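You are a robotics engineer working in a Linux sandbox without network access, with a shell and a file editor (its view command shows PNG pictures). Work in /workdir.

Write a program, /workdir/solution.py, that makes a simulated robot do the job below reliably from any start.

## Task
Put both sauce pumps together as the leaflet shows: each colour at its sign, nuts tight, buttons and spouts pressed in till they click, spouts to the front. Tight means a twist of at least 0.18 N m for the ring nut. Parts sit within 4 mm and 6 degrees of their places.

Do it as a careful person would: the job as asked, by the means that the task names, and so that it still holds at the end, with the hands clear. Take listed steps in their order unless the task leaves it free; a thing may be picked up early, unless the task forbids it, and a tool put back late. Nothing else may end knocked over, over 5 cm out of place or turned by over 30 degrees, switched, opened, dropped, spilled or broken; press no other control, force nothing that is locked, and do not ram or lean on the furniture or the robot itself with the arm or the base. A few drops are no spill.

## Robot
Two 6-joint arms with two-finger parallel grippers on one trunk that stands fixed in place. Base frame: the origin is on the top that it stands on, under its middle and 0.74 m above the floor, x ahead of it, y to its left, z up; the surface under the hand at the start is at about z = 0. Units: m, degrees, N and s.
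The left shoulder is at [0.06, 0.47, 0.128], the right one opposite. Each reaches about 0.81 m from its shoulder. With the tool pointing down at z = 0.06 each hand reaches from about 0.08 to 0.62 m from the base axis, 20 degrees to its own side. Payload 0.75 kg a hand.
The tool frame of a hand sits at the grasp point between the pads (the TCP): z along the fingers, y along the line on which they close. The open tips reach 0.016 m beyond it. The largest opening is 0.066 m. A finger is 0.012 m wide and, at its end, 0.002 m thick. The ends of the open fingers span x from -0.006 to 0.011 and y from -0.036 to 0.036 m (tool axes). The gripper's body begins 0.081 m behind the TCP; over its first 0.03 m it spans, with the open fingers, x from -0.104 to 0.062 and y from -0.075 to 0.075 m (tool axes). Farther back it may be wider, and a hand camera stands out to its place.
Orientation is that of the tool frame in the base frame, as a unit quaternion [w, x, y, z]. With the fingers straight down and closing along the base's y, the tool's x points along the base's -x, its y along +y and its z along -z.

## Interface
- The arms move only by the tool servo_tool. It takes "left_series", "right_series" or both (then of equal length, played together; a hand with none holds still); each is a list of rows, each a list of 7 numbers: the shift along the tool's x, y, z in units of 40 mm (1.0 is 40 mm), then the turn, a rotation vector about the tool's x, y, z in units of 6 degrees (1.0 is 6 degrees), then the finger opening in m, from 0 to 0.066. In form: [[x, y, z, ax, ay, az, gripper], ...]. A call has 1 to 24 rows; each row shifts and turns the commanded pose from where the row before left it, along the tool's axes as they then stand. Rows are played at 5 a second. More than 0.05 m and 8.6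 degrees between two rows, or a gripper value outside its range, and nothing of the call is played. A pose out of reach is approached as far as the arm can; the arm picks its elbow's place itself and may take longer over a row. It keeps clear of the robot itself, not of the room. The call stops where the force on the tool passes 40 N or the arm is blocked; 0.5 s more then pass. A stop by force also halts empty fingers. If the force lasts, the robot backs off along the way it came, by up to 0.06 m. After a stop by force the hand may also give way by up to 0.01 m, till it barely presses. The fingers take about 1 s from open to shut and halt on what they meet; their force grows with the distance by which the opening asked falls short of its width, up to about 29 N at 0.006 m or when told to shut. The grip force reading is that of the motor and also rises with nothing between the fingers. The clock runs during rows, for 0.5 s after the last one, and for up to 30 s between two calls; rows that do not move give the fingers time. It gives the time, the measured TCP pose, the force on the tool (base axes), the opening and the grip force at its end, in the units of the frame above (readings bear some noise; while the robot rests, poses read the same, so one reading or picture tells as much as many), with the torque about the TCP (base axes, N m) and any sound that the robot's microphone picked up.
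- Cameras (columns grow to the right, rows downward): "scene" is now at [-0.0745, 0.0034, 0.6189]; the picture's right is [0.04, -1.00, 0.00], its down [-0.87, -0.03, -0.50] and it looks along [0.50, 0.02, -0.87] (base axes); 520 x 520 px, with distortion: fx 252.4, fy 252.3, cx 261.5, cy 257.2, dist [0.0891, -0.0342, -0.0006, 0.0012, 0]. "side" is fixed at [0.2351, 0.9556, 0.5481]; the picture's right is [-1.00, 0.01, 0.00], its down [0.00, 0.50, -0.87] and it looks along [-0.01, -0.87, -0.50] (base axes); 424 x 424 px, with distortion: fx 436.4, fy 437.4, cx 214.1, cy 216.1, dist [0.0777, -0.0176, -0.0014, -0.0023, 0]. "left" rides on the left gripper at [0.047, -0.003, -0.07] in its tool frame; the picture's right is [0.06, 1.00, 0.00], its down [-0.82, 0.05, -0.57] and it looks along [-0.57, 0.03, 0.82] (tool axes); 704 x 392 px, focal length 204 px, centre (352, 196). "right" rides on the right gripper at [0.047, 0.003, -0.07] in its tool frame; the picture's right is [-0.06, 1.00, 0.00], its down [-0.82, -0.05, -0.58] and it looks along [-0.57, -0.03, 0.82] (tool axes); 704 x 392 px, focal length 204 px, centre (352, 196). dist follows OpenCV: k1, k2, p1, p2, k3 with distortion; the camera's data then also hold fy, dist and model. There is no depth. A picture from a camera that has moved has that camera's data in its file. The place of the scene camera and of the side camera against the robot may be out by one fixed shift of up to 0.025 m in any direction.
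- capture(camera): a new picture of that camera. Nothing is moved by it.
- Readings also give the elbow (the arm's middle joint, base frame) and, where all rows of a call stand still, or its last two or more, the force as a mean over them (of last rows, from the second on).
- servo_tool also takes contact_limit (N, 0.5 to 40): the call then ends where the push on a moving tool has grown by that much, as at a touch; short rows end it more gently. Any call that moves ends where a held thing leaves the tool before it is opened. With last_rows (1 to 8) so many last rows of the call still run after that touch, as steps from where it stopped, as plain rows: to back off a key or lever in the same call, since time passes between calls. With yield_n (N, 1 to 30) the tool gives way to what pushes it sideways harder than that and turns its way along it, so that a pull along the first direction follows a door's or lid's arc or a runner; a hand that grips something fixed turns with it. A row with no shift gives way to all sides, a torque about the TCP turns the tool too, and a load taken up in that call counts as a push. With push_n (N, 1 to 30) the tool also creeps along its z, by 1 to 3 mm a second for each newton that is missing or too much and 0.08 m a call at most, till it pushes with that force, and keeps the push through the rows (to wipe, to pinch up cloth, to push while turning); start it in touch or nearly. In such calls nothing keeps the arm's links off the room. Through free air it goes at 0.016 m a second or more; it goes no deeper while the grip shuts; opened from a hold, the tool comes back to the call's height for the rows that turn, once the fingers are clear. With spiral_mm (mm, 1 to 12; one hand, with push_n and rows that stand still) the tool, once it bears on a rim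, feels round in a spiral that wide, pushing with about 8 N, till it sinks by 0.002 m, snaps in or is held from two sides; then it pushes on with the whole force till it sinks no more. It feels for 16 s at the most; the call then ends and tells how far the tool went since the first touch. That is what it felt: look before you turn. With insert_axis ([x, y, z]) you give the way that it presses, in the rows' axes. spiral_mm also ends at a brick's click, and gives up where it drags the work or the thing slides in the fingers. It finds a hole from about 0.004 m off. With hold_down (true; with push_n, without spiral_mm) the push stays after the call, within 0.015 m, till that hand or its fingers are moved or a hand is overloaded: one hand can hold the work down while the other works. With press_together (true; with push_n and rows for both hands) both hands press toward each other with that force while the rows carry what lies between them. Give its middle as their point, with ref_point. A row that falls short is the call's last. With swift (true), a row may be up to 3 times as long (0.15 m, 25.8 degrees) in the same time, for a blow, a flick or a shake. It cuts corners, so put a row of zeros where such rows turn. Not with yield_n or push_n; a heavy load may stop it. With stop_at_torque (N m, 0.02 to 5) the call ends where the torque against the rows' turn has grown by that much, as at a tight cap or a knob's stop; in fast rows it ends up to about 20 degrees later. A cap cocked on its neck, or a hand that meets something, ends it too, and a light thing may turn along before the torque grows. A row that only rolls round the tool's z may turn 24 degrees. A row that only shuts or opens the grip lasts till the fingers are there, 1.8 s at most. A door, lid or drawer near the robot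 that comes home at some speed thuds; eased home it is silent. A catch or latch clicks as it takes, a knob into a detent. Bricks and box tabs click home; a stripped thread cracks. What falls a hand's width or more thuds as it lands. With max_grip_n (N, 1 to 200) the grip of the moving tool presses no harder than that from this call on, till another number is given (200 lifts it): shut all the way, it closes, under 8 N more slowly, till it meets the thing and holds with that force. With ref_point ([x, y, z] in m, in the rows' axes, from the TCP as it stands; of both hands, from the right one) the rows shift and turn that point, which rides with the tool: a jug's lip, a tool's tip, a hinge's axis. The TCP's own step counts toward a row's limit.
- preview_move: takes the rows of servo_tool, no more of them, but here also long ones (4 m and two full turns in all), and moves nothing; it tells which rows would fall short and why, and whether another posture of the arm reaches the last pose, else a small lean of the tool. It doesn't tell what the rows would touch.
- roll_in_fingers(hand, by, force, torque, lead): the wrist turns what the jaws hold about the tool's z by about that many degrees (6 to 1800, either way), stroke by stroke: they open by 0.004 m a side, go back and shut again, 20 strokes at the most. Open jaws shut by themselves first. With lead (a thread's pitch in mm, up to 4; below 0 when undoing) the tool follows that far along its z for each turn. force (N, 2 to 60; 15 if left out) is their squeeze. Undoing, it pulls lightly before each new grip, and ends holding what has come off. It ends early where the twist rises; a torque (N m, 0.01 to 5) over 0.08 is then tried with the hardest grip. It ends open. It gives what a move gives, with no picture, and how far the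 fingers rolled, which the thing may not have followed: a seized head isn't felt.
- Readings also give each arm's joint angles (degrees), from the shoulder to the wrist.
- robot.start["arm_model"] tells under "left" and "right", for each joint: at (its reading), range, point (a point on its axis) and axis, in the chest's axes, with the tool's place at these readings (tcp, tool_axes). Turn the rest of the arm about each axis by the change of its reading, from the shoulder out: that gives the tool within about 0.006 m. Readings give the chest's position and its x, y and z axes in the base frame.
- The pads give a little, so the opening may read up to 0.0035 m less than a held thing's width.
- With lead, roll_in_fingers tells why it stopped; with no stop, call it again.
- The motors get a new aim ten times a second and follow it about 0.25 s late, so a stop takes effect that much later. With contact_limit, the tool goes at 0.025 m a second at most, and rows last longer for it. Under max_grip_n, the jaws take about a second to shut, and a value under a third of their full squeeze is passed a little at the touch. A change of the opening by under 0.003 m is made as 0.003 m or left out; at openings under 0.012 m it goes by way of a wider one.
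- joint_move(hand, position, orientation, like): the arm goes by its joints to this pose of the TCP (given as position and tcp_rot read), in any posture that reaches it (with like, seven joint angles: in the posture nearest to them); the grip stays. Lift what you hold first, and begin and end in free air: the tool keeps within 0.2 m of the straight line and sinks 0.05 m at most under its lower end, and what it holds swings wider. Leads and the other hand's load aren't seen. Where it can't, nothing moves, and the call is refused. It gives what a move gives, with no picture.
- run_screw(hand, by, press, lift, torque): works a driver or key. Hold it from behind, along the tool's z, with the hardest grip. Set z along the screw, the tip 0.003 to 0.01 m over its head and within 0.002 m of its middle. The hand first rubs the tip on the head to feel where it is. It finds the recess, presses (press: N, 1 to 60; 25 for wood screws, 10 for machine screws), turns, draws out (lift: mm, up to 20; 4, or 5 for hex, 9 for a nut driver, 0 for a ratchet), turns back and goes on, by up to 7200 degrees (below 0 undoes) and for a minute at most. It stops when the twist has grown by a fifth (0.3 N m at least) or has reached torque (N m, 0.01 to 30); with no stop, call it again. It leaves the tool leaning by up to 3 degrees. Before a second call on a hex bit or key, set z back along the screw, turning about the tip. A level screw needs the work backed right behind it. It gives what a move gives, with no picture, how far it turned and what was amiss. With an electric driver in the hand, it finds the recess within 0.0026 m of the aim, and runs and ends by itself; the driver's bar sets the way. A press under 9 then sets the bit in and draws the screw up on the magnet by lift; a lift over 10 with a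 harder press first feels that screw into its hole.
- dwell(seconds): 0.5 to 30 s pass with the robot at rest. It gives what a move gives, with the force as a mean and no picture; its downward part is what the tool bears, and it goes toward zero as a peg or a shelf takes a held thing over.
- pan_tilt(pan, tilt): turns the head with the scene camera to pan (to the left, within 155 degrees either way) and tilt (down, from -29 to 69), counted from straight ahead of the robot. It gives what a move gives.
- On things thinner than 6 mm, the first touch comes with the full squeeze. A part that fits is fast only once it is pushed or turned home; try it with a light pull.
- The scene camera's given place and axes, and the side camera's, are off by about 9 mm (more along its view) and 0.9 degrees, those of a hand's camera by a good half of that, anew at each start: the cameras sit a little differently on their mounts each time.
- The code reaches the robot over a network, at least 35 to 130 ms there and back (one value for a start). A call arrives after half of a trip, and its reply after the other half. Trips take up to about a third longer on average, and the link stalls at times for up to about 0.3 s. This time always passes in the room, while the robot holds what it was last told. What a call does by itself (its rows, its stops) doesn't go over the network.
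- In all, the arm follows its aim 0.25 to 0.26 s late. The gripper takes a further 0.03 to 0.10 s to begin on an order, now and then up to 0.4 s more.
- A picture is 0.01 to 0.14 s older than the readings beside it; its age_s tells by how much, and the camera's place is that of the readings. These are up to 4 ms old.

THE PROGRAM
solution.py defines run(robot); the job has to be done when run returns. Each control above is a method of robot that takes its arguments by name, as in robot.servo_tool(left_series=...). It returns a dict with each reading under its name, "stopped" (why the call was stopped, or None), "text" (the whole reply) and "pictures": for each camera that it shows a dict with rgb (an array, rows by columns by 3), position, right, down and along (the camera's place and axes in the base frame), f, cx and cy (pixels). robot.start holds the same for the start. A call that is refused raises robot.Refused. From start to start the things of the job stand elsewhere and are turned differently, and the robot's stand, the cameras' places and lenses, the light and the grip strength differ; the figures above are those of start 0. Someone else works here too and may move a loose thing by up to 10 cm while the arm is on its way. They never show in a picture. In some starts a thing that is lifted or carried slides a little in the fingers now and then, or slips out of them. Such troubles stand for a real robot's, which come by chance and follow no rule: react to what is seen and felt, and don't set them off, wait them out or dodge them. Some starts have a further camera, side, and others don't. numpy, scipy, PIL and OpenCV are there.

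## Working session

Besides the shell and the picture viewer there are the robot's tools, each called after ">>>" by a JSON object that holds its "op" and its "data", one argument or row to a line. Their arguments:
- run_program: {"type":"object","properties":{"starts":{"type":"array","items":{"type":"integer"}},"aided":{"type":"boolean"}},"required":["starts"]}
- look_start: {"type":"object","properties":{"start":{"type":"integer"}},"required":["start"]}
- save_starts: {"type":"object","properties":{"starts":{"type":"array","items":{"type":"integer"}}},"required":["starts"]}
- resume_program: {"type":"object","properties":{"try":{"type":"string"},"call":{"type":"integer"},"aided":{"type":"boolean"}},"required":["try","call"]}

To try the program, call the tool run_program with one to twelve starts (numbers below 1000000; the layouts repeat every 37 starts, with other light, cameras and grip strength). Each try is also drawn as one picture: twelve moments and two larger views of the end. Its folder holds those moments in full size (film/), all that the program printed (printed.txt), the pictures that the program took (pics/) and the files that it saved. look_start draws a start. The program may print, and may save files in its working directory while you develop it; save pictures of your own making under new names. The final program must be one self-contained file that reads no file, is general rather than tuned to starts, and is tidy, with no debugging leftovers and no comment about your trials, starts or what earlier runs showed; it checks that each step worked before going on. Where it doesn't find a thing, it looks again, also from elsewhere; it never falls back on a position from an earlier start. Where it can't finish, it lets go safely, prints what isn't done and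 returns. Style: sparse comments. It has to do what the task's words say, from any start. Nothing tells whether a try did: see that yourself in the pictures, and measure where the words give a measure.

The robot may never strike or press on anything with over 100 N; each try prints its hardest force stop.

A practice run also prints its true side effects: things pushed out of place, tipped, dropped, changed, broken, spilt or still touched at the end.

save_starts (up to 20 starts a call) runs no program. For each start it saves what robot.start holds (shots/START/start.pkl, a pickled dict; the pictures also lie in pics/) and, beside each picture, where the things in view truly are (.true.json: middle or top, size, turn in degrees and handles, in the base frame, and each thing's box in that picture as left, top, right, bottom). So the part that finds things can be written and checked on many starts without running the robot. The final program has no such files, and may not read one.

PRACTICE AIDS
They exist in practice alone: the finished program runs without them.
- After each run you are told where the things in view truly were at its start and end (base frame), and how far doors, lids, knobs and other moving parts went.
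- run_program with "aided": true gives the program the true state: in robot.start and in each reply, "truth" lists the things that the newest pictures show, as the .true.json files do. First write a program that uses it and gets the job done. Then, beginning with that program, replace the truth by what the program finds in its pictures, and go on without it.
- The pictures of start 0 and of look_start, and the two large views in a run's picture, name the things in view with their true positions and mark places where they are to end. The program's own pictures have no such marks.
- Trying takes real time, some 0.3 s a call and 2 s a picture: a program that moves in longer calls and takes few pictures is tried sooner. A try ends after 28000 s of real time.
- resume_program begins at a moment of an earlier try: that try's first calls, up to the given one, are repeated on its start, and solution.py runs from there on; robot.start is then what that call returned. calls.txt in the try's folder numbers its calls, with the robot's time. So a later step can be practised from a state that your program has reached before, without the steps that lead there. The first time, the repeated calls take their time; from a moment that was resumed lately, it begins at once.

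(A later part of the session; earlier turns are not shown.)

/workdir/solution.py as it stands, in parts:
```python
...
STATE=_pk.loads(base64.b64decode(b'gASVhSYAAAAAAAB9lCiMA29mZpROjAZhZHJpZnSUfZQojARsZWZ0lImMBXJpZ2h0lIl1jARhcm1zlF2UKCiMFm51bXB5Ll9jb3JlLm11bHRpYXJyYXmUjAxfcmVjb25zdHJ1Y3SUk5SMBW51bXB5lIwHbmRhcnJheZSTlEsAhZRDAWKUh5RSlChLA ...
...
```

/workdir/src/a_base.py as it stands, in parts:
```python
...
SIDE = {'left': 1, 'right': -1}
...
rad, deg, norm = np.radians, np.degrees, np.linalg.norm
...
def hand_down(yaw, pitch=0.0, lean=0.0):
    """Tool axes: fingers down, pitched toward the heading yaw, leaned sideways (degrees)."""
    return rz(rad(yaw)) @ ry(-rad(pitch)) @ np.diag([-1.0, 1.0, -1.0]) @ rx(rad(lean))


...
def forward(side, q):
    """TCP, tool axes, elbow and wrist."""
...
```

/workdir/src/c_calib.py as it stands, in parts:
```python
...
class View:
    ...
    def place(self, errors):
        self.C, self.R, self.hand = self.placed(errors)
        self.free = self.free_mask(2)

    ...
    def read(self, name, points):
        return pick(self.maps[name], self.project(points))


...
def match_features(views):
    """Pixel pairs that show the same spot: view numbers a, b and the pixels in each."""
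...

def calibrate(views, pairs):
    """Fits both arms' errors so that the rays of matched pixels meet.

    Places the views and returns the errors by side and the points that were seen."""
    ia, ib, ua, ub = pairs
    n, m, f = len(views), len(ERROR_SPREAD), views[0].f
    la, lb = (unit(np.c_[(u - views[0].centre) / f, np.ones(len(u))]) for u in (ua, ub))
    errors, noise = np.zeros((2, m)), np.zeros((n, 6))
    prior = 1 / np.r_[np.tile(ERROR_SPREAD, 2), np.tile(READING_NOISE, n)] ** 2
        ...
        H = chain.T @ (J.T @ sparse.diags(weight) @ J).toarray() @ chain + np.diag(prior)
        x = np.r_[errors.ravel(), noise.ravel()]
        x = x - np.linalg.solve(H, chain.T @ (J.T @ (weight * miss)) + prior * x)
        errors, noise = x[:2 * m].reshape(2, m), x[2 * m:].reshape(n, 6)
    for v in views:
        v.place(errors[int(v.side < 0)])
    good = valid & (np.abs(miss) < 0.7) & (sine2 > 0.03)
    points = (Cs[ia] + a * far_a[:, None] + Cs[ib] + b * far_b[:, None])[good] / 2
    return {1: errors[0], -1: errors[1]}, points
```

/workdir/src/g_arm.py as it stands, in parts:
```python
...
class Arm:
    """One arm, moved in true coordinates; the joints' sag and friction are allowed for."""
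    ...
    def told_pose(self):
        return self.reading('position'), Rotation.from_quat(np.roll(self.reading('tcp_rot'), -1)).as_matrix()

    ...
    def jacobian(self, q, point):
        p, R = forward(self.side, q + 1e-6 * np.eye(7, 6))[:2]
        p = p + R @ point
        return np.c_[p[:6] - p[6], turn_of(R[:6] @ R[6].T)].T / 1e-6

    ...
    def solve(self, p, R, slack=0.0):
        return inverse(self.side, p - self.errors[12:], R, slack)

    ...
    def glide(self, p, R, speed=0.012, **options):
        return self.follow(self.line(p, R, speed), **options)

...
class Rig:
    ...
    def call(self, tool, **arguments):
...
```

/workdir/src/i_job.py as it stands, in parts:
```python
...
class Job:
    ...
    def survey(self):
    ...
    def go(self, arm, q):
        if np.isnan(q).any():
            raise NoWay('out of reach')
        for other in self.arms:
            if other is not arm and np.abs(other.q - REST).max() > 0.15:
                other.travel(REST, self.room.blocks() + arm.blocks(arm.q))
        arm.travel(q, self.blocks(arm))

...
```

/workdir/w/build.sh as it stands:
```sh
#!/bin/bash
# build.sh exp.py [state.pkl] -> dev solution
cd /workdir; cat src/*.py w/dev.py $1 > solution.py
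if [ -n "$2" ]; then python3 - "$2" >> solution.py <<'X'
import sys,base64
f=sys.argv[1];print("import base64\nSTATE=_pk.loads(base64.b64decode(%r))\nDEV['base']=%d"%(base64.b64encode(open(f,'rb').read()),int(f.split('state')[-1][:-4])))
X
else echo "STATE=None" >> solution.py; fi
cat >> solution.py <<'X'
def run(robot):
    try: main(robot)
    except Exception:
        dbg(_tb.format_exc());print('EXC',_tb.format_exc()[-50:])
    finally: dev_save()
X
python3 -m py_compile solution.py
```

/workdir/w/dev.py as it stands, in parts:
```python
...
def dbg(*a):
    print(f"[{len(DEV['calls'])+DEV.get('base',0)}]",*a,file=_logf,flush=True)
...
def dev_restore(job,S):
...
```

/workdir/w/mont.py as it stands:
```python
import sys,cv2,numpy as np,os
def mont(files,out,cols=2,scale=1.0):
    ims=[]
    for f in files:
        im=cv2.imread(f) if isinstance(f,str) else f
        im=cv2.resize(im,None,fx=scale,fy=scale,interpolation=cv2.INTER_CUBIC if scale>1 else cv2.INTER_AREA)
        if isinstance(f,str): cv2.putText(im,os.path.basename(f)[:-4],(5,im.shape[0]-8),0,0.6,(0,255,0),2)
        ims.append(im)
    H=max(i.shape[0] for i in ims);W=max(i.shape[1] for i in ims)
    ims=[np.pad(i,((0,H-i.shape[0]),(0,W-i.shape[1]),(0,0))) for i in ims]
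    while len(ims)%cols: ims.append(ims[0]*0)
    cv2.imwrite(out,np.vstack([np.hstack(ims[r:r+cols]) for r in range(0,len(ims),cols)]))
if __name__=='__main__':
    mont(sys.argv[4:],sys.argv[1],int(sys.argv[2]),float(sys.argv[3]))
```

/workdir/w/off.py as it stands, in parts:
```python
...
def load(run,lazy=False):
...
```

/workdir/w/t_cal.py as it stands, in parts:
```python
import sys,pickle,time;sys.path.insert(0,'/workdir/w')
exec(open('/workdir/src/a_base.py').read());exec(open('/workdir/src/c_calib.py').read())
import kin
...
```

```bash
cd /workdir && cat w/dev.py w/off.py w/t9.py; cat w/sh.sh
```

```text
# ---- development harness
import pickle as _pk, time as _tm, traceback as _tb
np.set_printoptions(precision=2,suppress=True,linewidth=200)
DEV={'calls':[],'views':[],'notes':[]}
_logf=open('dbg.txt','w')
def dbg(*a):
    print(f"[{len(DEV['calls'])+DEV.get('base',0)}]",*a,file=_logf,flush=True)
_call0=Rig.call
def _call(self,tool,**k):
    r=_call0(self,tool,**k)
    DEV['calls'].append((tool,k,{a:b for a,b in r.items() if a not in('pictures','text')}))
    if r.get('stopped'): dbg('  STOP',tool,r['stopped'][:150])
    ex={a:b for a,b in r.items() if a not in self.robot.start and a not in('taken',) and 'joints allow' not in a}
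    ex={a:b for a,b in ex.items() if 'mean' not in a and a!='truth'}
    if ex: dbg('  EXTRA',ex)
    return r
Rig.call=_call
_look0=Arm.look
def _look(self,*a,**k):
    v=_look0(self,*a,**k);v.n=len(DEV['views']);v.call=len(DEV['calls']);v.truth=DEV['calls'][-1][2].get('truth');v.held=self.held and (self.held.kind.name,self.held.p,self.held.R);DEV['views'].append({a:b for a,b in v.__dict__.items() if a in('side','q','opening','f','centre','size','told','C','R','n','call','truth','tag','hand','held')})
    return v
Arm.look=_look
def dev_save():
    import resource;dbg('MEM',resource.getrusage(0).ru_maxrss//1024,'CPU %.0f'%_tm.process_time())
    _pk.dump(DEV,open('log.pkl','wb'))
_shots=[]
def show(v,*things,label=''):
    t=things[0];c=t.at(t.kind.core) if t.kind else t.p;u=v.project(c);s=2 if t.kind else 1;w,h=(352,300)
    if not t.kind: u=np.array([352,120.])
    u=np.clip(u,[88,75],[616,317]) if t.kind else u
    M=np.array([[-s,0,w/2+s*u[0]],[0,-s,h/2+s*u[1]]]);im=cv2.warpAffine(np.ascontiguousarray(v.rgb[:,:,::-1]),M,(w,h),flags=cv2.INTER_CUBIC)
    for t in things:
        for q in v.project(t.edges(v,[])[0])@M[:,:2].T+M[:,2]: cv2.circle(im,(int(q[0]*8),int(q[1]*8)),7,(0,255,0),-1,cv2.LINE_AA,3)
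    cv2.putText(im,f"{len(_shots)} [{len(DEV['calls'])}] {label}",(3,14),0,.5,(255,255,0),2);cv2.imwrite(f'show{len(_shots):03d}.jpg',im);_shots.append(0)
def dev_state(job):
    rm=job.room
    def enc(t): return None if t is None else (t.kind.name if t.kind else type(t.shape).__name__,t.p,t.R)
    S=dict(off=DEV.get('off'),adrift={a.name:a.adrift for a in job.arms},arms=[(a.errors,a.opening,a.aim,enc(a.held)) for a in job.arms],stand=enc(rm.stand),floor=rm.floor,trays=[enc(t) for t in rm.trays],
      fixed=[(b.middle,b.half,b.R) for b in rm.fixed],holders=[(b.middle,b.half,b.R) for b in rm.holders],loose=[enc(t) for t in rm.loose],pumps={c:{k:enc(t) for k,t in p.items()} for c,p in job.pumps.items()})
    n=len(DEV['calls'])+DEV.get('base',0);_pk.dump(S,open(f'state{n}.pkl','wb'));dbg('STATE',n)
def dev_restore(job,S):
    def dec(e):
        if e is None: return None
        return Thing(KINDS[e[0]].shape,e[1],e[2],KINDS[e[0]]) if e[0] in KINDS else Thing(globals()[e[0]](),e[1],e[2])
    for a,(e,o,aim,h) in zip(job.arms,S['arms']): a.errors,a.opening,a.aim,a.held=e,o,aim,dec(h);a.grasped=a.held;a.adrift=S.get('adrift',{}).get(a.name,False)
    rm=job.room=Room.__new__(Room);rm.stand=dec(S['stand']);rm.stand.score=.5;rm.floor=S['floor'];rm.trays=[dec(t) for t in S['trays']]
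    rm.fixed=[Block(*b) for b in S['fixed']];rm.holders=[Block(*b) for b in S['holders']];rm.loose=[dec(t) for t in S['loose']]
    job.pumps={c:{k:dec(t) for k,t in p.items()} for c,p in S['pumps'].items()};rm.fitted=[t for p in job.pumps.values() for k,t in p.items() if k!='twist']
    for p in job.pumps.values():
        if 'twist' in p: p['twist']=p['nut']
#END_RESTORE
_NM={'barrel':'pump barrel','ball':'valve ball','spring':'pump spring','nut':'ring nut','red button':'red pump button','yellow button':'yellow pump button'}
def _truths():
    T=[c[2]['truth'] for c in DEV['calls'][-40:] if c[2].get('truth')]
    return (T[-1]['things'] if isinstance(T[-1],dict) else T[-1]) if T else []
def _mid(t): return t.at([.0349,0,.0365] if t.kind.name=='spout' else [0,0,(t.shape.height+t.shape.bottom)/2])
def _true(job,thing):
    T=_truths()
    for t in T:
        if t['name']=='sauce stand': DEV['stand']=t
    if 'stand' not in DEV: return None,None
    off=job.room.stand.p-np.r_[DEV['stand']['centre'][:2],.1257]
    C=[(t,np.array(t['centre'])+off) for t in T if t['name']==_NM.get(thing.kind.name,thing.kind.name)]
    return min(C,key=lambda c:norm(c[1]-_mid(thing))) if C else (None,None)
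def dev_error(job,thing):
    t,c=_true(job,thing)
    return '' if t is None else 'ERR %.0f,%.0f,%.0f t%d/%d'%(*((_mid(thing)-c)*1000),between(thing.R[:,2],UP),t['tilt'])
def dev_seated(job,thing,view):
    t,c=_true(job,thing);DEV['views'][-1]['seated']=(thing.kind.name,thing.p,thing.R,job.room.stand.p,job.room.stand.R)
    if t: dbg('   T',t['name'],np.array(t['centre'])*1000,'tilt',t['tilt'],'dyaw %.0f'%((t['yaw']-DEV['stand']['yaw']+180)%360-180),'stand',np.array(DEV['stand']['centre'])*1000,DEV['stand']['yaw'])
# offline helpers: exec(open('w/off.py').read())
import glob,os,pickle,time,json,sys
for _f in sorted(glob.glob('/workdir/src/*.py')): exec(compile(open(_f).read(),_f,'exec'))
np.set_printoptions(precision=2,suppress=True,linewidth=200)
sys.path.insert(0,'/workdir/w')
from mont import mont
from scipy.optimize import least_squares
def load(run,lazy=False):
    if not os.path.isdir(run): run=sorted(glob.glob('/workdir/runs/'+run))[-1]
    D=pickle.load(open(run+'/log.pkl','rb'))
    files=[f for f in glob.glob(run+'/pics/*.png') if not os.path.basename(f).startswith('000_') and ('left' in f[-10:] or 'right' in f[-10:])]
    files.sort(key=lambda f:int(os.path.basename(f).split('_')[0]))
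    files=files[len(files)-len(D['views']):]
    V=[]
    for f,d in zip(files,D['views']):
        v=View.__new__(View);v.__dict__.update(d);v.file=f
        if not lazy: v.rgb=cv2.imread(f)[:,:,::-1].copy()
        V.append(v)
        if not lazy and not hasattr(v,'free'):
            if not hasattr(v,'hand') or getattr(v,'tag','')=='grip': v.other=getattr(v,'hand',None);v.hand=forward(v.side,v.q)[:2];C,R=v.C,v.R;v.C,v.R=v.told;v.free=v.free_mask(8);v.C,v.R=C,R
            else: v.free=v.free_mask(2)
    D['run']=run
    return D,V
def draw(v,pts,s=1,im=None,col=(0,255,0),line=False):
    if im is None: im=cv2.resize(v.rgb[:,:,::-1],None,fx=s,fy=s,interpolation=cv2.INTER_CUBIC)
    uv=(v.project(np.asarray(pts).reshape(-1,3))+0.5)*s-0.5
    for u in uv:
        if abs(u).max()<1e4: cv2.circle(im,(int(u[0]*8),int(u[1]*8)),6,col,-1,cv2.LINE_AA,3)
    return im
def truth0(s): 
    T={}
    for c in('scene','left','right','side'):
        for t in json.load(open(f'/workdir/shots/{s%37}/pics/000_{c}.true.json'))['things']: T[(t['name'],tuple(t['centre']))]=t
    return list(T.values())
def samp(im,uv):
    uv=uv.astype(np.float32);return cv2.remap(im,uv[...,0].reshape(len(uv),-1),uv[...,1].reshape(len(uv),-1),cv2.INTER_CUBIC,borderMode=cv2.BORDER_REPLICATE)
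def fitcirc(VV,c,r,half=None,rng=(5,3,2,1.5,1.5),sign=0,fix=None,verbose=True):
    """half: 'near'/'far' to use only part; sign: +1 brighter outside"""
    x=np.r_[c,r].astype(float);a=np.linspace(0,2*np.pi,72,endpoint=False);e=np.c_[np.cos(a),np.sin(a),0*a]
    for k in rng:
        obs=[]
        for v in VV:
            if not hasattr(v,'fl'): v.fl=cv2.GaussianBlur(v.rgb.astype(np.float32),(0,0),0.6)
            P=x[:3]+x[3]*e;u=v.project(P);t=unit(v.project(P+1e-4*np.c_[-e[:,1],e[:,0],0*a])-u);n=np.c_[t[:,1],-t[:,0]]
            n*=np.sign(((v.project(P+1e-4*e)-u)*n).sum(1))[:,None]
            s=np.arange(-k-.5,k+.6,0.25);pr=samp(v.fl,u[:,None]+s[None,:,None]*n[:,None])
            g=pr[:,4:]-pr[:,:-4];s=s[2:-2]
            g=norm(g,axis=2) if sign==0 else sign*g.sum(2)
            j=g.argmax(1);ok=(j>0)&(j<len(s)-1)&(g.max(1)>4)&(u[:,1]>3)&(u[:,1]<170)&(u[:,0]>3)&(u[:,0]<700)
            d=(e*unit(v.C-P)).sum(1)
            if half=='near': ok&=d>0.1
            if half=='far': ok&=d<-0.1
            obs.append((v,e[ok],u[ok]+s[j[ok],None]*n[ok],n[ok]))
        def res(y):
            return np.r_[np.concatenate([((v.project(y[:3]+y[3]*ee)-u)*n).sum(1) for v,ee,u,n in obs]),[] if fix is None else [(y[i]-val)*1e5 for i,val in fix.items()]]
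        o=least_squares(res,x,loss='cauchy',f_scale=0.4,x_scale=1e-3);x=o.x
    if verbose: print('c',x[:3]*1000,'D %.2f'%(x[3]*2000),'n',len(o.fun),'mad %.2f'%np.median(abs(o.fun)))
    return x
def circ(c,r,n=48):
    a=np.linspace(0,2*np.pi,n,endpoint=False);return np.array(c)+r*np.c_[np.cos(a),np.sin(a),0*a]
def crop(v,p,pts=None,s=4,w=352,h=352,flip=True,cols=None):
    u=v.project(np.array(p,float));k=-s if flip else s
    M=np.array([[k,0,w/2-k*u[0]],[0,k,h/2-k*u[1]]]);im=cv2.warpAffine(np.ascontiguousarray(v.rgb[:,:,::-1]),M,(w,h),flags=cv2.INTER_CUBIC)
    if pts is not None:
        for q in v.project(np.asarray(pts).reshape(-1,3))@M[:,:2].T+M[:,2]:
            if abs(q).max()<1e4: cv2.circle(im,(int(q[0]*8),int(q[1]*8)),7,(0,255,0),-1,cv2.LINE_AA,3)
    return im
def ortho(v,z,x0,x1,y0,y1,res=0.001,A=np.eye(3),c=np.zeros(3)):
    X,Y=np.meshgrid(np.arange(x0,x1,res),np.arange(y1,y0,-res));P=np.dstack([X,Y,0*X])@A.T+np.r_[c[:2],z]
    u=v.project(P).astype(np.float32);return cv2.remap(np.ascontiguousarray(v.rgb[:,:,::-1]),u[...,0],u[...,1],cv2.INTER_LINEAR)
def loadba(run):
    D,V=load(run);E,CR=pickle.load(open(D['run']+'/ba.pkl','rb'));D['E2']=E
    for v,(C,R) in zip(V,CR): v.C,v.R=C,R
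    return D,V
def rzmap(VV,c,rmax,z0,z1,res=0.00025):
    rs=np.arange(0.001,rmax,res);zs=np.arange(z1,z0,-res);a=np.linspace(0,2*np.pi,48,endpoint=False);e=np.c_[np.cos(a),np.sin(a),0*a]
    S=np.zeros((len(zs),len(rs)));N=S*0+1e-9
    for v in VV:
        g=cv2.GaussianBlur(np.sqrt(v.rgb.astype(np.float32)),(0,0),0.6)
        gx,gy=cv2.Sobel(g,-1,1,0,ksize=1),cv2.Sobel(g,-1,0,1,ksize=1)
        for ee in e:
            P=np.r_[c[:2],0]+rs[None,:,None]*ee+zs[:,None,None]*UP
            u=v.project(P);t=unit(v.project(P+1e-4*np.cross(UP,ee))-u);u=u.astype(np.float32)
            X,Y=(cv2.remap(k,u[...,0],u[...,1],cv2.INTER_CUBIC) for k in (gx,gy))
            n=norm(X*t[...,1:]-Y*t[...,:1],axis=2);al=norm(X*t[...,:1]+Y*t[...,1:],axis=2)
            ok=(u[...,1]>2)&(u[...,1]<150)
            S+=ok*np.sqrt(np.maximum(n-2*al,0));N+=ok
    return S/N,rs,zs
def showrz(S,rs,zs,zref=0,k=3):
    pk=(S==ndimage.maximum_filter(S,7))&(S>0.45*S.max());o=sorted([(round(S[i,j],2),round(rs[j]*1000,1),round((zs[i]-zref)*1000,1)) for i,j in zip(*np.nonzero(pk))])[::-1][:12]
    print(' '.join(f'(r{r} z{z} {s})' for s,r,z in o))
    im=cv2.applyColorMap((S/S.max()*255).astype(np.uint8),cv2.COLORMAP_INFERNO);im=cv2.resize(im,None,fx=k,fy=k)
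    res=rs[1]-rs[0]
    for r in range(5,int(rs[-1]*1000),5): cv2.putText(im,str(r),(int((r/1000-rs[0])/res*k)-6,12),0,.4,(255,255,255));cv2.line(im,(int((r/1000-rs[0])/res*k),0),(int((r/1000-rs[0])/res*k),5000),(90,90,90))
    for z in range(-50,200,10):
        y=int((zs[0]-zref-z/1000)/res*k);cv2.line(im,(0,y),(5000,y),(90,90,90));cv2.putText(im,str(z),(0,y),0,.4,(255,255,255))
    return im
def vplane(v,c,d,s0,s1,z0,z1,k=5,grid=True):
    S,Z=np.meshgrid(np.arange(s0,s1,1/k),np.arange(z1,z0,-1/k));P=np.array(c)+S[...,None]*np.array(d)/1000+Z[...,None]*UP/1000
    u=v.project(P).astype(np.float32);im=cv2.remap(np.ascontiguousarray(v.rgb[:,:,::-1]),u[...,0],u[...,1],cv2.INTER_CUBIC)
    if grid:
      for s in range(-200,200,10):
        for z in range(-200,200,10): cv2.circle(im,(int((s-s0)*k),int((z1-z)*k)),2 if s==0 or z==0 else 1,(0,255,0),-1)
    return im

def loadcal(run):
    D,V=load(run);f=D['run']+'/cal.pkl'
    if not os.path.exists(f):
        S=[v for v in V if not hasattr(v,'tag')][:34]
        for v in S: v.place(np.zeros(15))
        pickle.dump(calibrate(S,match_features(S)),open(f,'wb'))
    D['E'],D['X']=pickle.load(open(f,'rb'))
    for v in V: v.place(D['E'][v.side])
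    D['start']=int(D['run'].split('start')[-1]);return D,V
def restore(run,n=None):
    d=sorted(glob.glob('/workdir/runs/*'+run))[-1];fs=sorted(glob.glob(d+'/state*.pkl'),key=lambda f:int(f.split('state')[-1][:-4]))
    f=fs[-1] if n is None else f'{d}/state{n}.pkl'
    src=open('/workdir/w/dev.py').read();exec(src[src.index('def dev_restore'):src.index('#END_RESTORE')],globals())
    class RB: start=None
    D=pickle.load(open(d+'/log.pkl','rb'));n=int(f.split('state')[-1][:-4])-D.get('base',0);RB.start=[c[2] for c in D['calls'][:n] if 'clock' in c[2]][-1]
    job=Job(RB);dev_restore(job,pickle.load(open(f,'rb')));job.D=D;return job
def dbg(*a): print(*a)
def show(*a,**k): pass
def dev_truth(*a): pass
def dev_error(*a): return ''
def dev_seated(*a): pass
def dev_state(*a): pass
exec(open('w/off.py').read())
D,V=load(sys.argv[1],lazy=True)
class RG: pass
for name in SIDE:
    rg=RG();a=Arm(rg,name);A=[];B=[];C=[];Q=[];E=[]
    for v in V:
        if v.side!=a.side: continue
        rg.reply=[c[2] for c in D['calls'][:v.call] if 'clock' in c[2]][-1]
        p,R=a.told_pose();p0,R0=forward(a.side,v.q)[:2];q=rad(a.reading('joint angles')[[0,1,3,4,5,6]]);p1,R1=forward(a.side,q)[:2]
        A.append(np.r_[(v.told[0]-p)@R*1000,deg(turn_of(R.T@v.told[1]))]);B.append(np.r_[(p0-p)@R*1000,deg(turn_of(R.T@R0))]);C.append(np.r_[(v.told[0]-p1)@R1*1000,deg(turn_of(R1.T@v.told[1]))]);E.append(np.r_[(v.C-v.hand[0])@v.hand[1]*1000])
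        if 170<v.call+D.get('base',0)<190: print(v.call+D.get('base',0),D['calls'][v.call-1][0],'clock' in D['calls'][v.call-1][2],A[-1][:3],B[-1][:3],C[-1][:3])
    for n,X in(('cam in told tcp',A),('fk(sharp)-told',B),('cam in fk(raw)',C),('mine',E)): print(name,n,np.mean(X,0),np.std(X,0))
print([k for k in D['calls'][V[5].call-1][2]])
#!/bin/bash
# sh.sh run first last [cols] -> w/a.png
cd /workdir; python3 - "$@" <<'X'
import sys,glob,cv2;sys.path.insert(0,'w');from mont import mont
a=sys.argv[1:];F=[]
for spec in a:
    r,rng=spec.split(':');d=sorted(glob.glob('runs/*'+r))[-1];fs=sorted(glob.glob(d+'/**/show*.jpg',recursive=True))
    for p in rng.split(','):
        i,j=(p.split('-')*2)[:2];F+=fs[int(i):int(j)+1]
mont([cv2.imread(f) for f in F],'w/a.png',min(4,len(F)),1)
X
```

```bash
cd /workdir && sed -n '331,$p' runs/024_start0/dbg.txt | grep -v cinch | grep -v EXTRA | cut -c1-170; ls runs/024_start0 | head -5; ls runs/024_start0/show* | wc -l; cat runs/024_start0/printed.txt | tail -20
```

```text
[727]   stand moved [-21.34 -13.37  -3.92] score 0.14
[727] TROUBLE the stand is not where it was
[795] LOOKED 33 {}
[798]   stand moved [-25.59 -36.97  -4.39] score 0.08
[798] TROUBLE the stand is not where it was
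[860] LOOKED 29 {}
[862]   stand moved [ -3.69 -21.96  -2.81] score 0.07
[862] TROUBLE the stand is not where it was
[908] LOOKED 21 {}
[908] TROUBLE no clear way
[932] LOOKED 11 {'spout': 1}
[932] TROUBLE no clear way
[972] LOOKED 19 {}
[972] TROUBLE out of reach
[1042] LOOKED 33 {}
[1042] TROUBLE out of reach
[1114] LOOKED 34 {}
[1114] TROUBLE out of reach
[1117] DONE 2046.0 [('twist', 'yellow'), ('button', 'red'), ('button', 'yellow'), ('spout', 'red'), ('spout', 'yellow')]
[1117] MEM 361 CPU 124
calls.txt
dbg.txt
film
film.png
log.pkl
126
Trying again: the part does not stay put in the fingers
Trying again: the part does not stay put in the fingers
Trying again: the red pump's nut is not down and tight
Trying again: the stand is not where it was
Trying again: the stand is not where it was
Trying again: the stand is not where it was
Trying again: no clear way
Trying again: no clear way
Trying again: out of reach
Trying again: out of reach
Trying again: out of reach
UNDONE [('twist', 'yellow')]
```

```bash
cd /workdir && bash w/sh.sh 024_start0:114-125; python3 w/t9.py 024_start0 | tail -9
```

```text
179 capture False [ 48.09   3.09 -69.62] [ 0.04 -0.02  0.07] [ 47.56   3.13 -70.26]
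181 capture False [ 48.26   3.18 -69.83] [ 0.   -0.03 -0.01] [ 47.88   3.46 -69.61]
184 capture False [ 47.89   3.28 -69.78] [-0.01 -0.05 -0.03] [ 47.64   3.61 -69.39]
188 capture False [ 48.05   3.42 -70.02] [-0.02  0.1  -0.02] [ 48.47   3.07 -70.37]
right cam in told tcp [ 47.27   3.31 -70.19 -26.86 -28.53  90.17] [0.62 0.39 0.25 0.06 0.05 0.05]
right fk(sharp)-told [ 0.01 -0.01  0.01 -0.01  0.01 -0.02] [0.04 0.03 0.03 0.04 0.03 0.02]
right cam in fk(raw) [ 47.21   3.36 -70.28 -26.89 -28.58  90.21] [0.61 0.43 0.34 0.05 0.06 0.05]
right mine [ 40.64   4.7  -58.95] [0.62 0.39 0.24]
['stopped', 'taken', 'truth']
```

View /workdir/w/a.png

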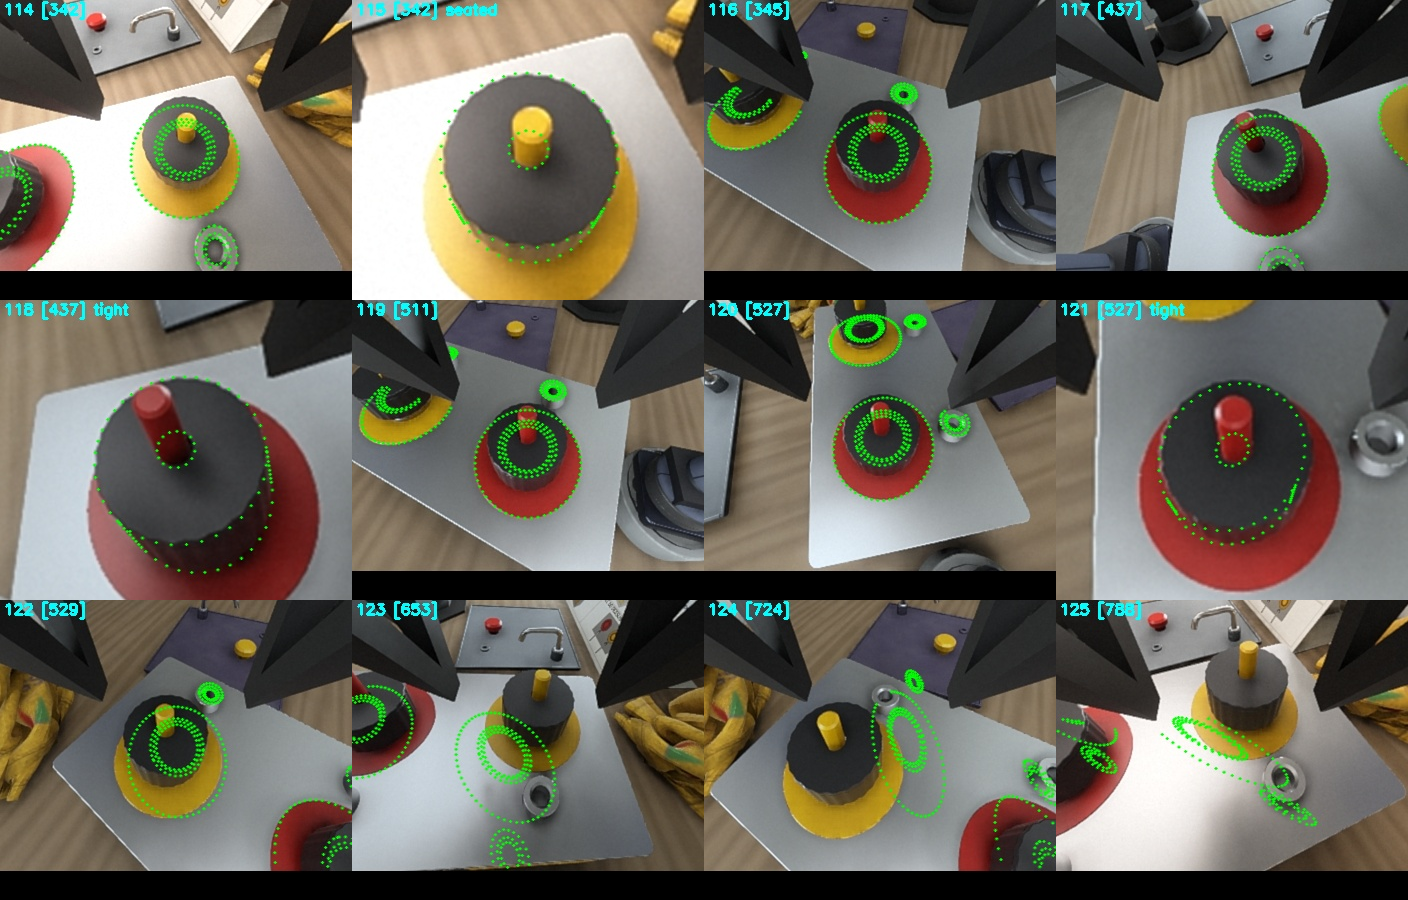

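```bash
cd /workdir
cat > w/e_4.py <<'X'
def main(robot):
    job=Job(robot);dev_restore(job,STATE)
    arm=job.arms[0];rng=np.random.default_rng(1)
    R=hand_down(-40,5);p=np.array([0.3,0.25,0.25])
    job.go(arm,arm.solve(p,R))
    def cam():
        pic=job.rig.call('capture',camera='left')['pictures']['left'];return np.array(pic['position'])
    for k in range(10):
        arm.glide(p+rng.uniform(-1,1,3)*(0.03 if k<5 else 0.003),R)
        p0,R0=arm.told_pose();c0=cam();job.rig.call('dwell',seconds=0.5);p1,R1=arm.told_pose();c1=cam();job.rig.call('dwell',seconds=2);p2,R2=arm.told_pose();c2=cam()
        dbg('tcp',(p1-p0)*1000,(p2-p0)*1000,'cam',(c1-c0)*1000,(c2-c0)*1000,'mount',(c0-p0)@R0*1000,(c1-p1)@R1*1000,(c2-p2)@R2*1000)
X
bash w/build.sh w/e_4.py runs/023_start0/state74.pkl
```

```text
(no output)
```

>>> {"op": "resume_program", "data": {
  "try": "023_start0",
  "call": 74
}}

```text
start 0: the program ran to its end; ended at 189 s after 61 calls; force stops 0; side effects: none; picture: runs/025_start0/film.png
truly, at the start (base frame, m): sauce stand middle [0.199, -0.001, 0.071], turned -10.0 degrees; pump barrel middle [0.353, 0.351, 0.054], turned -167.0 degrees; valve ball middle [0.29, 0.438, 0.016], turned 134.0 degrees; pump spring middle [0.388, 0.295, 0.033], turned -150.0 degrees; red plunger middle [0.304, -0.298, 0.04], turned 33.0 degrees; pump barrel middle [0.429, -0.121, 0.046], turned 80.0 degrees; valve ball middle [0.423, -0.391, 0.008], turned -89.0 degrees; pump spring middle [0.194, -0.383, 0.033], turned 155.0 degrees; yellow plunger middle [0.289, 0.318, 0.04], turned 16.0 degrees; ring nut middle [0.237, 0.408, 0.022], turned -93.0 degrees; red pump button middle [0.232, 0.331, 0.022], turned -93.0 degrees; spout middle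 [0.322, 0.24, 0.044], turned -93.0 degrees; ring nut middle [0.225, -0.205, 0.022], turned -87.0 degrees; yellow pump button middle [0.242, -0.267, 0.022], turned 76.0 degrees; spout middle [0.328, -0.362, 0.044], turned -87.0 degrees; grey parts tray middle [0.287, 0.33, 0.015], turned -93.0 degrees
truly, at the end (base frame, m): sauce stand middle [0.199, -0.001, 0.071], turned -10.0 degrees; pump barrel middle [0.353, 0.351, 0.054], turned -167.0 degrees; valve ball middle [0.29, 0.438, 0.016], turned 134.0 degrees; pump spring middle [0.388, 0.295, 0.033], turned -150.0 degrees; red plunger middle [0.304, -0.298, 0.04], turned 33.0 degrees; pump barrel middle [0.429, -0.121, 0.046], turned 80.0 degrees; valve ball middle [0.423, -0.391, 0.008], turned -89.0 degrees; pump spring middle [0.194, -0.383, 0.033], turned 155.0 degrees; yellow plunger middle [0.289, 0.318, 0.04], turned 16.0 degrees; ring nut middle [0.237, 0.408, 0.022], turned -93.0 degrees; red pump button middle [0.232, 0.331, 0.022], turned -93.0 degrees; spout middle [0.322, 0.24, 0.044], turned -93.0 degrees; ring nut middle [0.225, -0.205, 0.022], turned -87.0 degrees; yellow pump button middle [0.242, -0.267, 0.022], turned 76.0 degrees; spout middle [0.328, -0.362, 0.044], turned -87.0 degrees; grey parts tray middle [0.287, 0.33, 0.015], turned -93.0 degrees
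```

```bash
cd /workdir && cat runs/025_start0/dbg.txt; ls runs/025_start0/pics | tail -4; cat runs/025_start0/pics/$(ls runs/025_start0/pics | grep json | tail -1)
```

```text
[81] tcp [-0.1  0.   0. ] [-0.2  0.   0.2] cam [ 0.  -0.1  0. ] [-0.1 -0.1  0.2] mount [ 47.22  -3.28 -69.55] [ 47.08  -3.3  -69.54] [ 47.08  -3.3  -69.54]
[87] tcp [0.  0.  0.1] [ 0.1 -0.1  0.3] cam [0. 0. 0.] [0.1 0.  0.2] mount [ 46.99  -3.29 -69.51] [ 46.86  -3.24 -69.5 ] [ 46.93  -3.16 -69.51]
[93] tcp [0.  0.  0.3] [ 0.1 -0.3  0.9] cam [0.  0.  0.3] [ 0.1 -0.4  0.8] mount [ 46.49  -2.96 -69.47] [ 46.36  -3.01 -69.56] [ 46.31  -3.08 -69.44]
[99] tcp [0.  0.  0.1] [0.  0.1 0.2] cam [0.  0.  0.1] [0.  0.1 0.2] mount [ 46.32  -3.18 -69.63] [ 46.27  -3.3  -69.65] [ 46.27  -3.3  -69.65]
[105] tcp [0.2 0.  0.3] [ 0.5 -0.1  0.5] cam [0.1 0.  0.2] [ 0.2 -0.1  0.8] mount [ 46.76  -2.97 -69.35] [ 46.67  -3.11 -69.37] [ 46.65  -3.13 -69.87]
[111] tcp [0.  0.  0.1] [ 0.  -0.1  0.1] cam [0. 0. 0.] [0. 0. 0.] mount [ 46.65  -3.16 -69.38] [ 46.66  -3.15 -69.28] [ 46.59  -3.03 -69.39]
[117] tcp [0.  0.  0.1] [ 0.1 -0.1  0.2] cam [0.1 0.  0. ] [0.1 0.  0.1] mount [ 46.89  -3.45 -69.3 ] [ 46.82  -3.47 -69.19] [ 46.79  -3.54 -69.32]
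[123] tcp [0.4 0.2 0. ] [0.4 0.1 0.1] cam [0.  0.2 0.1] [0.  0.1 0.2] mount [ 47.11  -3.23 -69.46] [ 47.32  -3.32 -69.63] [ 47.32  -3.32 -69.63]
[129] tcp [ 0.  -0.1  0.2] [ 0.  -0.1  0.5] cam [0.  0.  0.2] [0.  0.  0.5] mount [ 46.6   -3.22 -69.57] [ 46.66  -3.15 -69.58] [ 46.66  -3.15 -69.58]
[135] tcp [ 0.2 -0.1  0.2] [ 0.3 -0.2  0.5] cam [0.  0.  0.1] [0.1 0.  0.4] mount [ 46.57  -3.26 -69.28] [ 46.8  -3.3 -69.2] [ 46.68  -3.31 -69.33]
[135] MEM 87 CPU 1
159_left.json
159_left.png
162_left.json
162_left.png
{"position": [0.2559, 0.2763, 0.3209], "right": [0.5809, 0.8098, -0.0822], "down": [0.6481, -0.3991, 0.6487], "along": [0.4925, -0.43, -0.7567], "f": 203.5, "cx": 352.0, "cy": 196.0, "age_s": 0.034}
```

```bash
cd /workdir && cat > w/t10.py <<'X'
exec(open('w/off.py').read())
src=open('src/c_calib.py').read();s=src[src.index('def calibrate'):].replace("return {1: errors[0], -1: errors[1]}, points","return {1: errors[0], -1: errors[1]}, points, noise, np.median(abs(miss[valid]))")
exec(s)
READING_NOISE=np.r_[[0.001]*3,rad([0.2]*3)]
for run in sys.argv[1:]:
    D,V=load(run);S=V[:34]
    for v in S: v.place(np.zeros(15))
    pairs=match_features(S)
    E,X,nz,m=calibrate(S,pairs);print(run,'cam ',nz.std(0)[:3]*1000,deg(nz.std(0)[3:]),m)
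    for side in (1,-1):
        W=[v for v in S if v.side==side];H=[forward(side,v.q)[:2] for v in W]
        off=np.array([(v.told[0]-p)@R for v,(p,R) in zip(W,H)]);Rm=Rotation.from_matrix([R.T@v.told[1] for v,(p,R) in zip(W,H)]).mean().as_matrix()
        for v,(p,R),o in zip(W,H,off): v.d=R@(o-off.mean(0));v.told=(p+R@off.mean(0),R@Rm)
    d=np.array([v.d for v in S]);print('   diff world',d.std(0)*1000,'corr with noise',[np.corrcoef(d[:,k],nz[:,k])[0,1].round(2) for k in range(3)])
    E,X,nz,m=calibrate(S,pairs);print(run,'tcp ',nz.std(0)[:3]*1000,deg(nz.std(0)[3:]),m,'corr',[np.corrcoef(d[:,k],nz[:,k])[0,1].round(2) for k in range(3)])
X
export OMP_NUM_THREADS=1; python3 w/t10.py 023_start0 023_start1 009_start5
```

```text
023_start0 cam  [0.2  0.24 0.24] [0.04 0.06 0.06] 0.7976475399438221
   diff world [0.4  0.57 0.17] corr with noise [np.float64(-0.06), np.float64(-0.01), np.float64(-0.01)]
023_start0 tcp  [0.25 0.25 0.23] [0.05 0.06 0.06] 0.8080853964332979 corr [np.float64(0.21), np.float64(0.09), np.float64(0.29)]
023_start1 cam  [0.2  0.15 0.29] [0.05 0.05 0.06] 1.0635772715512468
   diff world [0.74 0.43 0.19] corr with noise [np.float64(-0.13), np.float64(0.02), np.float64(-0.28)]
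023_start1 tcp  [0.18 0.16 0.27] [0.05 0.04 0.05] 1.0594503024956645 corr [np.float64(-0.08), np.float64(0.09), np.float64(-0.11)]
009_start5 cam  [0.17 0.21 0.24] [0.04 0.04 0.05] 1.2662062258542364
   diff world [0.78 0.53 0.19] corr with noise [np.float64(-0.04), np.float64(-0.0), np.float64(-0.19)]
009_start5 tcp  [0.17 0.21 0.25] [0.04 0.05 0.05] 1.2645292056905024 corr [np.float64(0.03), np.float64(0.09), np.float64(-0.07)]
```

```bash
cd /workdir && cat > w/t11.py <<'X'
exec(open('w/off.py').read())
D,V=load(sys.argv[1],lazy=True)
class RG: pass
for name in SIDE:
    rg=RG();a=Arm(rg,name);O=[];Q=[];RR=[];P=[];W=[]
    for v in V:
        if v.side!=a.side: continue
        rg.reply=[c[2] for c in D['calls'][:v.call] if 'clock' in c[2]][-1]
        p,R=a.told_pose();O.append((v.told[0]-p)@R*1000);Q.append(v.q);RR.append(R);P.append(p);W.append(a.width)
    O,Q,RR,P,W=map(np.array,(O,Q,RR,P,W));print(name,len(O),O.std(0))
    # linear model: world diff = R m + c + w x p
    A=np.concatenate([RR,np.tile(np.eye(3),(len(O),1,1)),-np.array([np.cross(np.eye(3),p).T for p in P])*-1],2).reshape(-1,9);b=np.einsum('nij,nj->ni',RR,O).ravel()
    x=np.linalg.lstsq(A,b,rcond=None)[0];print(x,(b-A@x).reshape(-1,3).std(0))
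    J=np.array([a.jacobian(q,np.array([.047,0,-.07]))[:3] for q in Q]);A=np.concatenate([RR,J],2).reshape(-1,9)
    x=np.linalg.lstsq(A,b,rcond=None)[0];r=(b-A@x).reshape(-1,3);print(x,r.std(0))
    F=np.c_[np.ones(len(O)),W,Q,np.sin(Q),np.cos(Q),P];x=np.linalg.lstsq(F,O,rcond=None)[0];print('generic',(O-F@x).std(0))
    print(np.c_[O,deg(Q)][:12])
X
export OMP_NUM_THREADS=1; python3 w/t11.py 024_start0
```

```text
left 143 [0.48 0.46 0.22]
[ 47.27  -2.82 -70.03   0.25  -0.82  -0.41  -0.07  -0.05   0.08] [0.16 0.17 0.16]
[  47.27  -30.77  -70.04   -0.33    0.54    0.78    3.6    -4.53 -594.75] [0.3  0.2  0.24]
generic [0.18 0.23 0.15]
[[ 46.67  -3.47 -69.57  20.3   -9.72 112.92   4.75  71.77  -0.87]
 [ 46.72  -3.15 -69.72  20.25  -1.67 117.17   4.79  65.14  -1.39]
 [ 46.94  -3.55 -69.76  20.25  -4.37 111.82   4.7   73.19  -1.3 ]
 [ 46.44  -3.3  -69.53  77.8   18.57  57.79   5.13 100.96  19.14]
 [ 46.12  -3.12 -69.85  77.97  17.57  58.81   4.81 100.6   11.32]
 [ 46.64  -2.85 -69.6   78.1   20.55  59.51   4.83  99.81  11.83]
 [ 46.28  -2.8  -69.61  78.09  21.96  59.39   4.69 100.02  11.8 ]
 [ 46.49  -3.01 -69.65  78.08  19.56  64.21   4.52  95.77  11.27]
 [ 46.22  -3.14 -69.24  76.42  29.66  48.49   4.33 100.74  17.89]
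 [ 47.24  -3.71 -69.46   5.96 -20.94 137.59   4.22  55.9    7.34]
 [ 46.15  -2.79 -69.4   65.42  29.38  52.39   4.43  94.77   6.57]
 [ 46.61  -2.73 -69.64  65.42  35.57  34.97   4.18 108.59   6.94]]
right 182 [0.62 0.39 0.25]
[ 47.28   2.81 -70.05  -0.47   0.75   0.2    0.12   0.01   0.11] [0.14 0.16 0.18]
[  47.28   18.26  -70.32    1.24   -0.02    0.27    2.28   -2.31 -327.57] [0.32 0.21 0.22]
generic [0.18 0.21 0.16]
[[ 46.9    3.79 -70.27  43.38  22.51  72.36   1.29  73.07  -3.58]
 [ 46.58   3.6  -70.43  43.3   26.87  77.33   1.2   66.79  -3.56]
 [ 46.76   3.84 -70.41  43.35  25.11  72.14   1.13  73.65  -3.54]
 [ 46.8    3.94 -70.09  67.02  26.88  45.16   1.21  96.58  -2.01]
 [ 46.52   3.59 -70.15  66.92  25.77  46.48   1.16  95.7   -2.1 ]
 [ 46.73   3.33 -70.14  67.03  28.7   45.49   1.22  96.37  -2.29]
 [ 46.91   3.82 -70.28  67.01  28.68  45.15   1.14  96.17  -2.31]
 [ 46.44   3.46 -70.3   67.08  29.26  44.09   1.    97.5   -2.25]
 [ 46.46   3.58 -70.4   67.06  31.17  43.79   1.11  97.81  -2.26]
 [ 46.73   3.43 -70.01  66.99  27.57  50.69   1.2   91.6   -2.18]
 [ 47.88   3.21 -69.53  53.74  32.1   57.08  40.71  93.07  84.04]
 [ 47.76   3.54 -70.26  12.14   6.14 110.7    1.    57.83  17.82]]
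```

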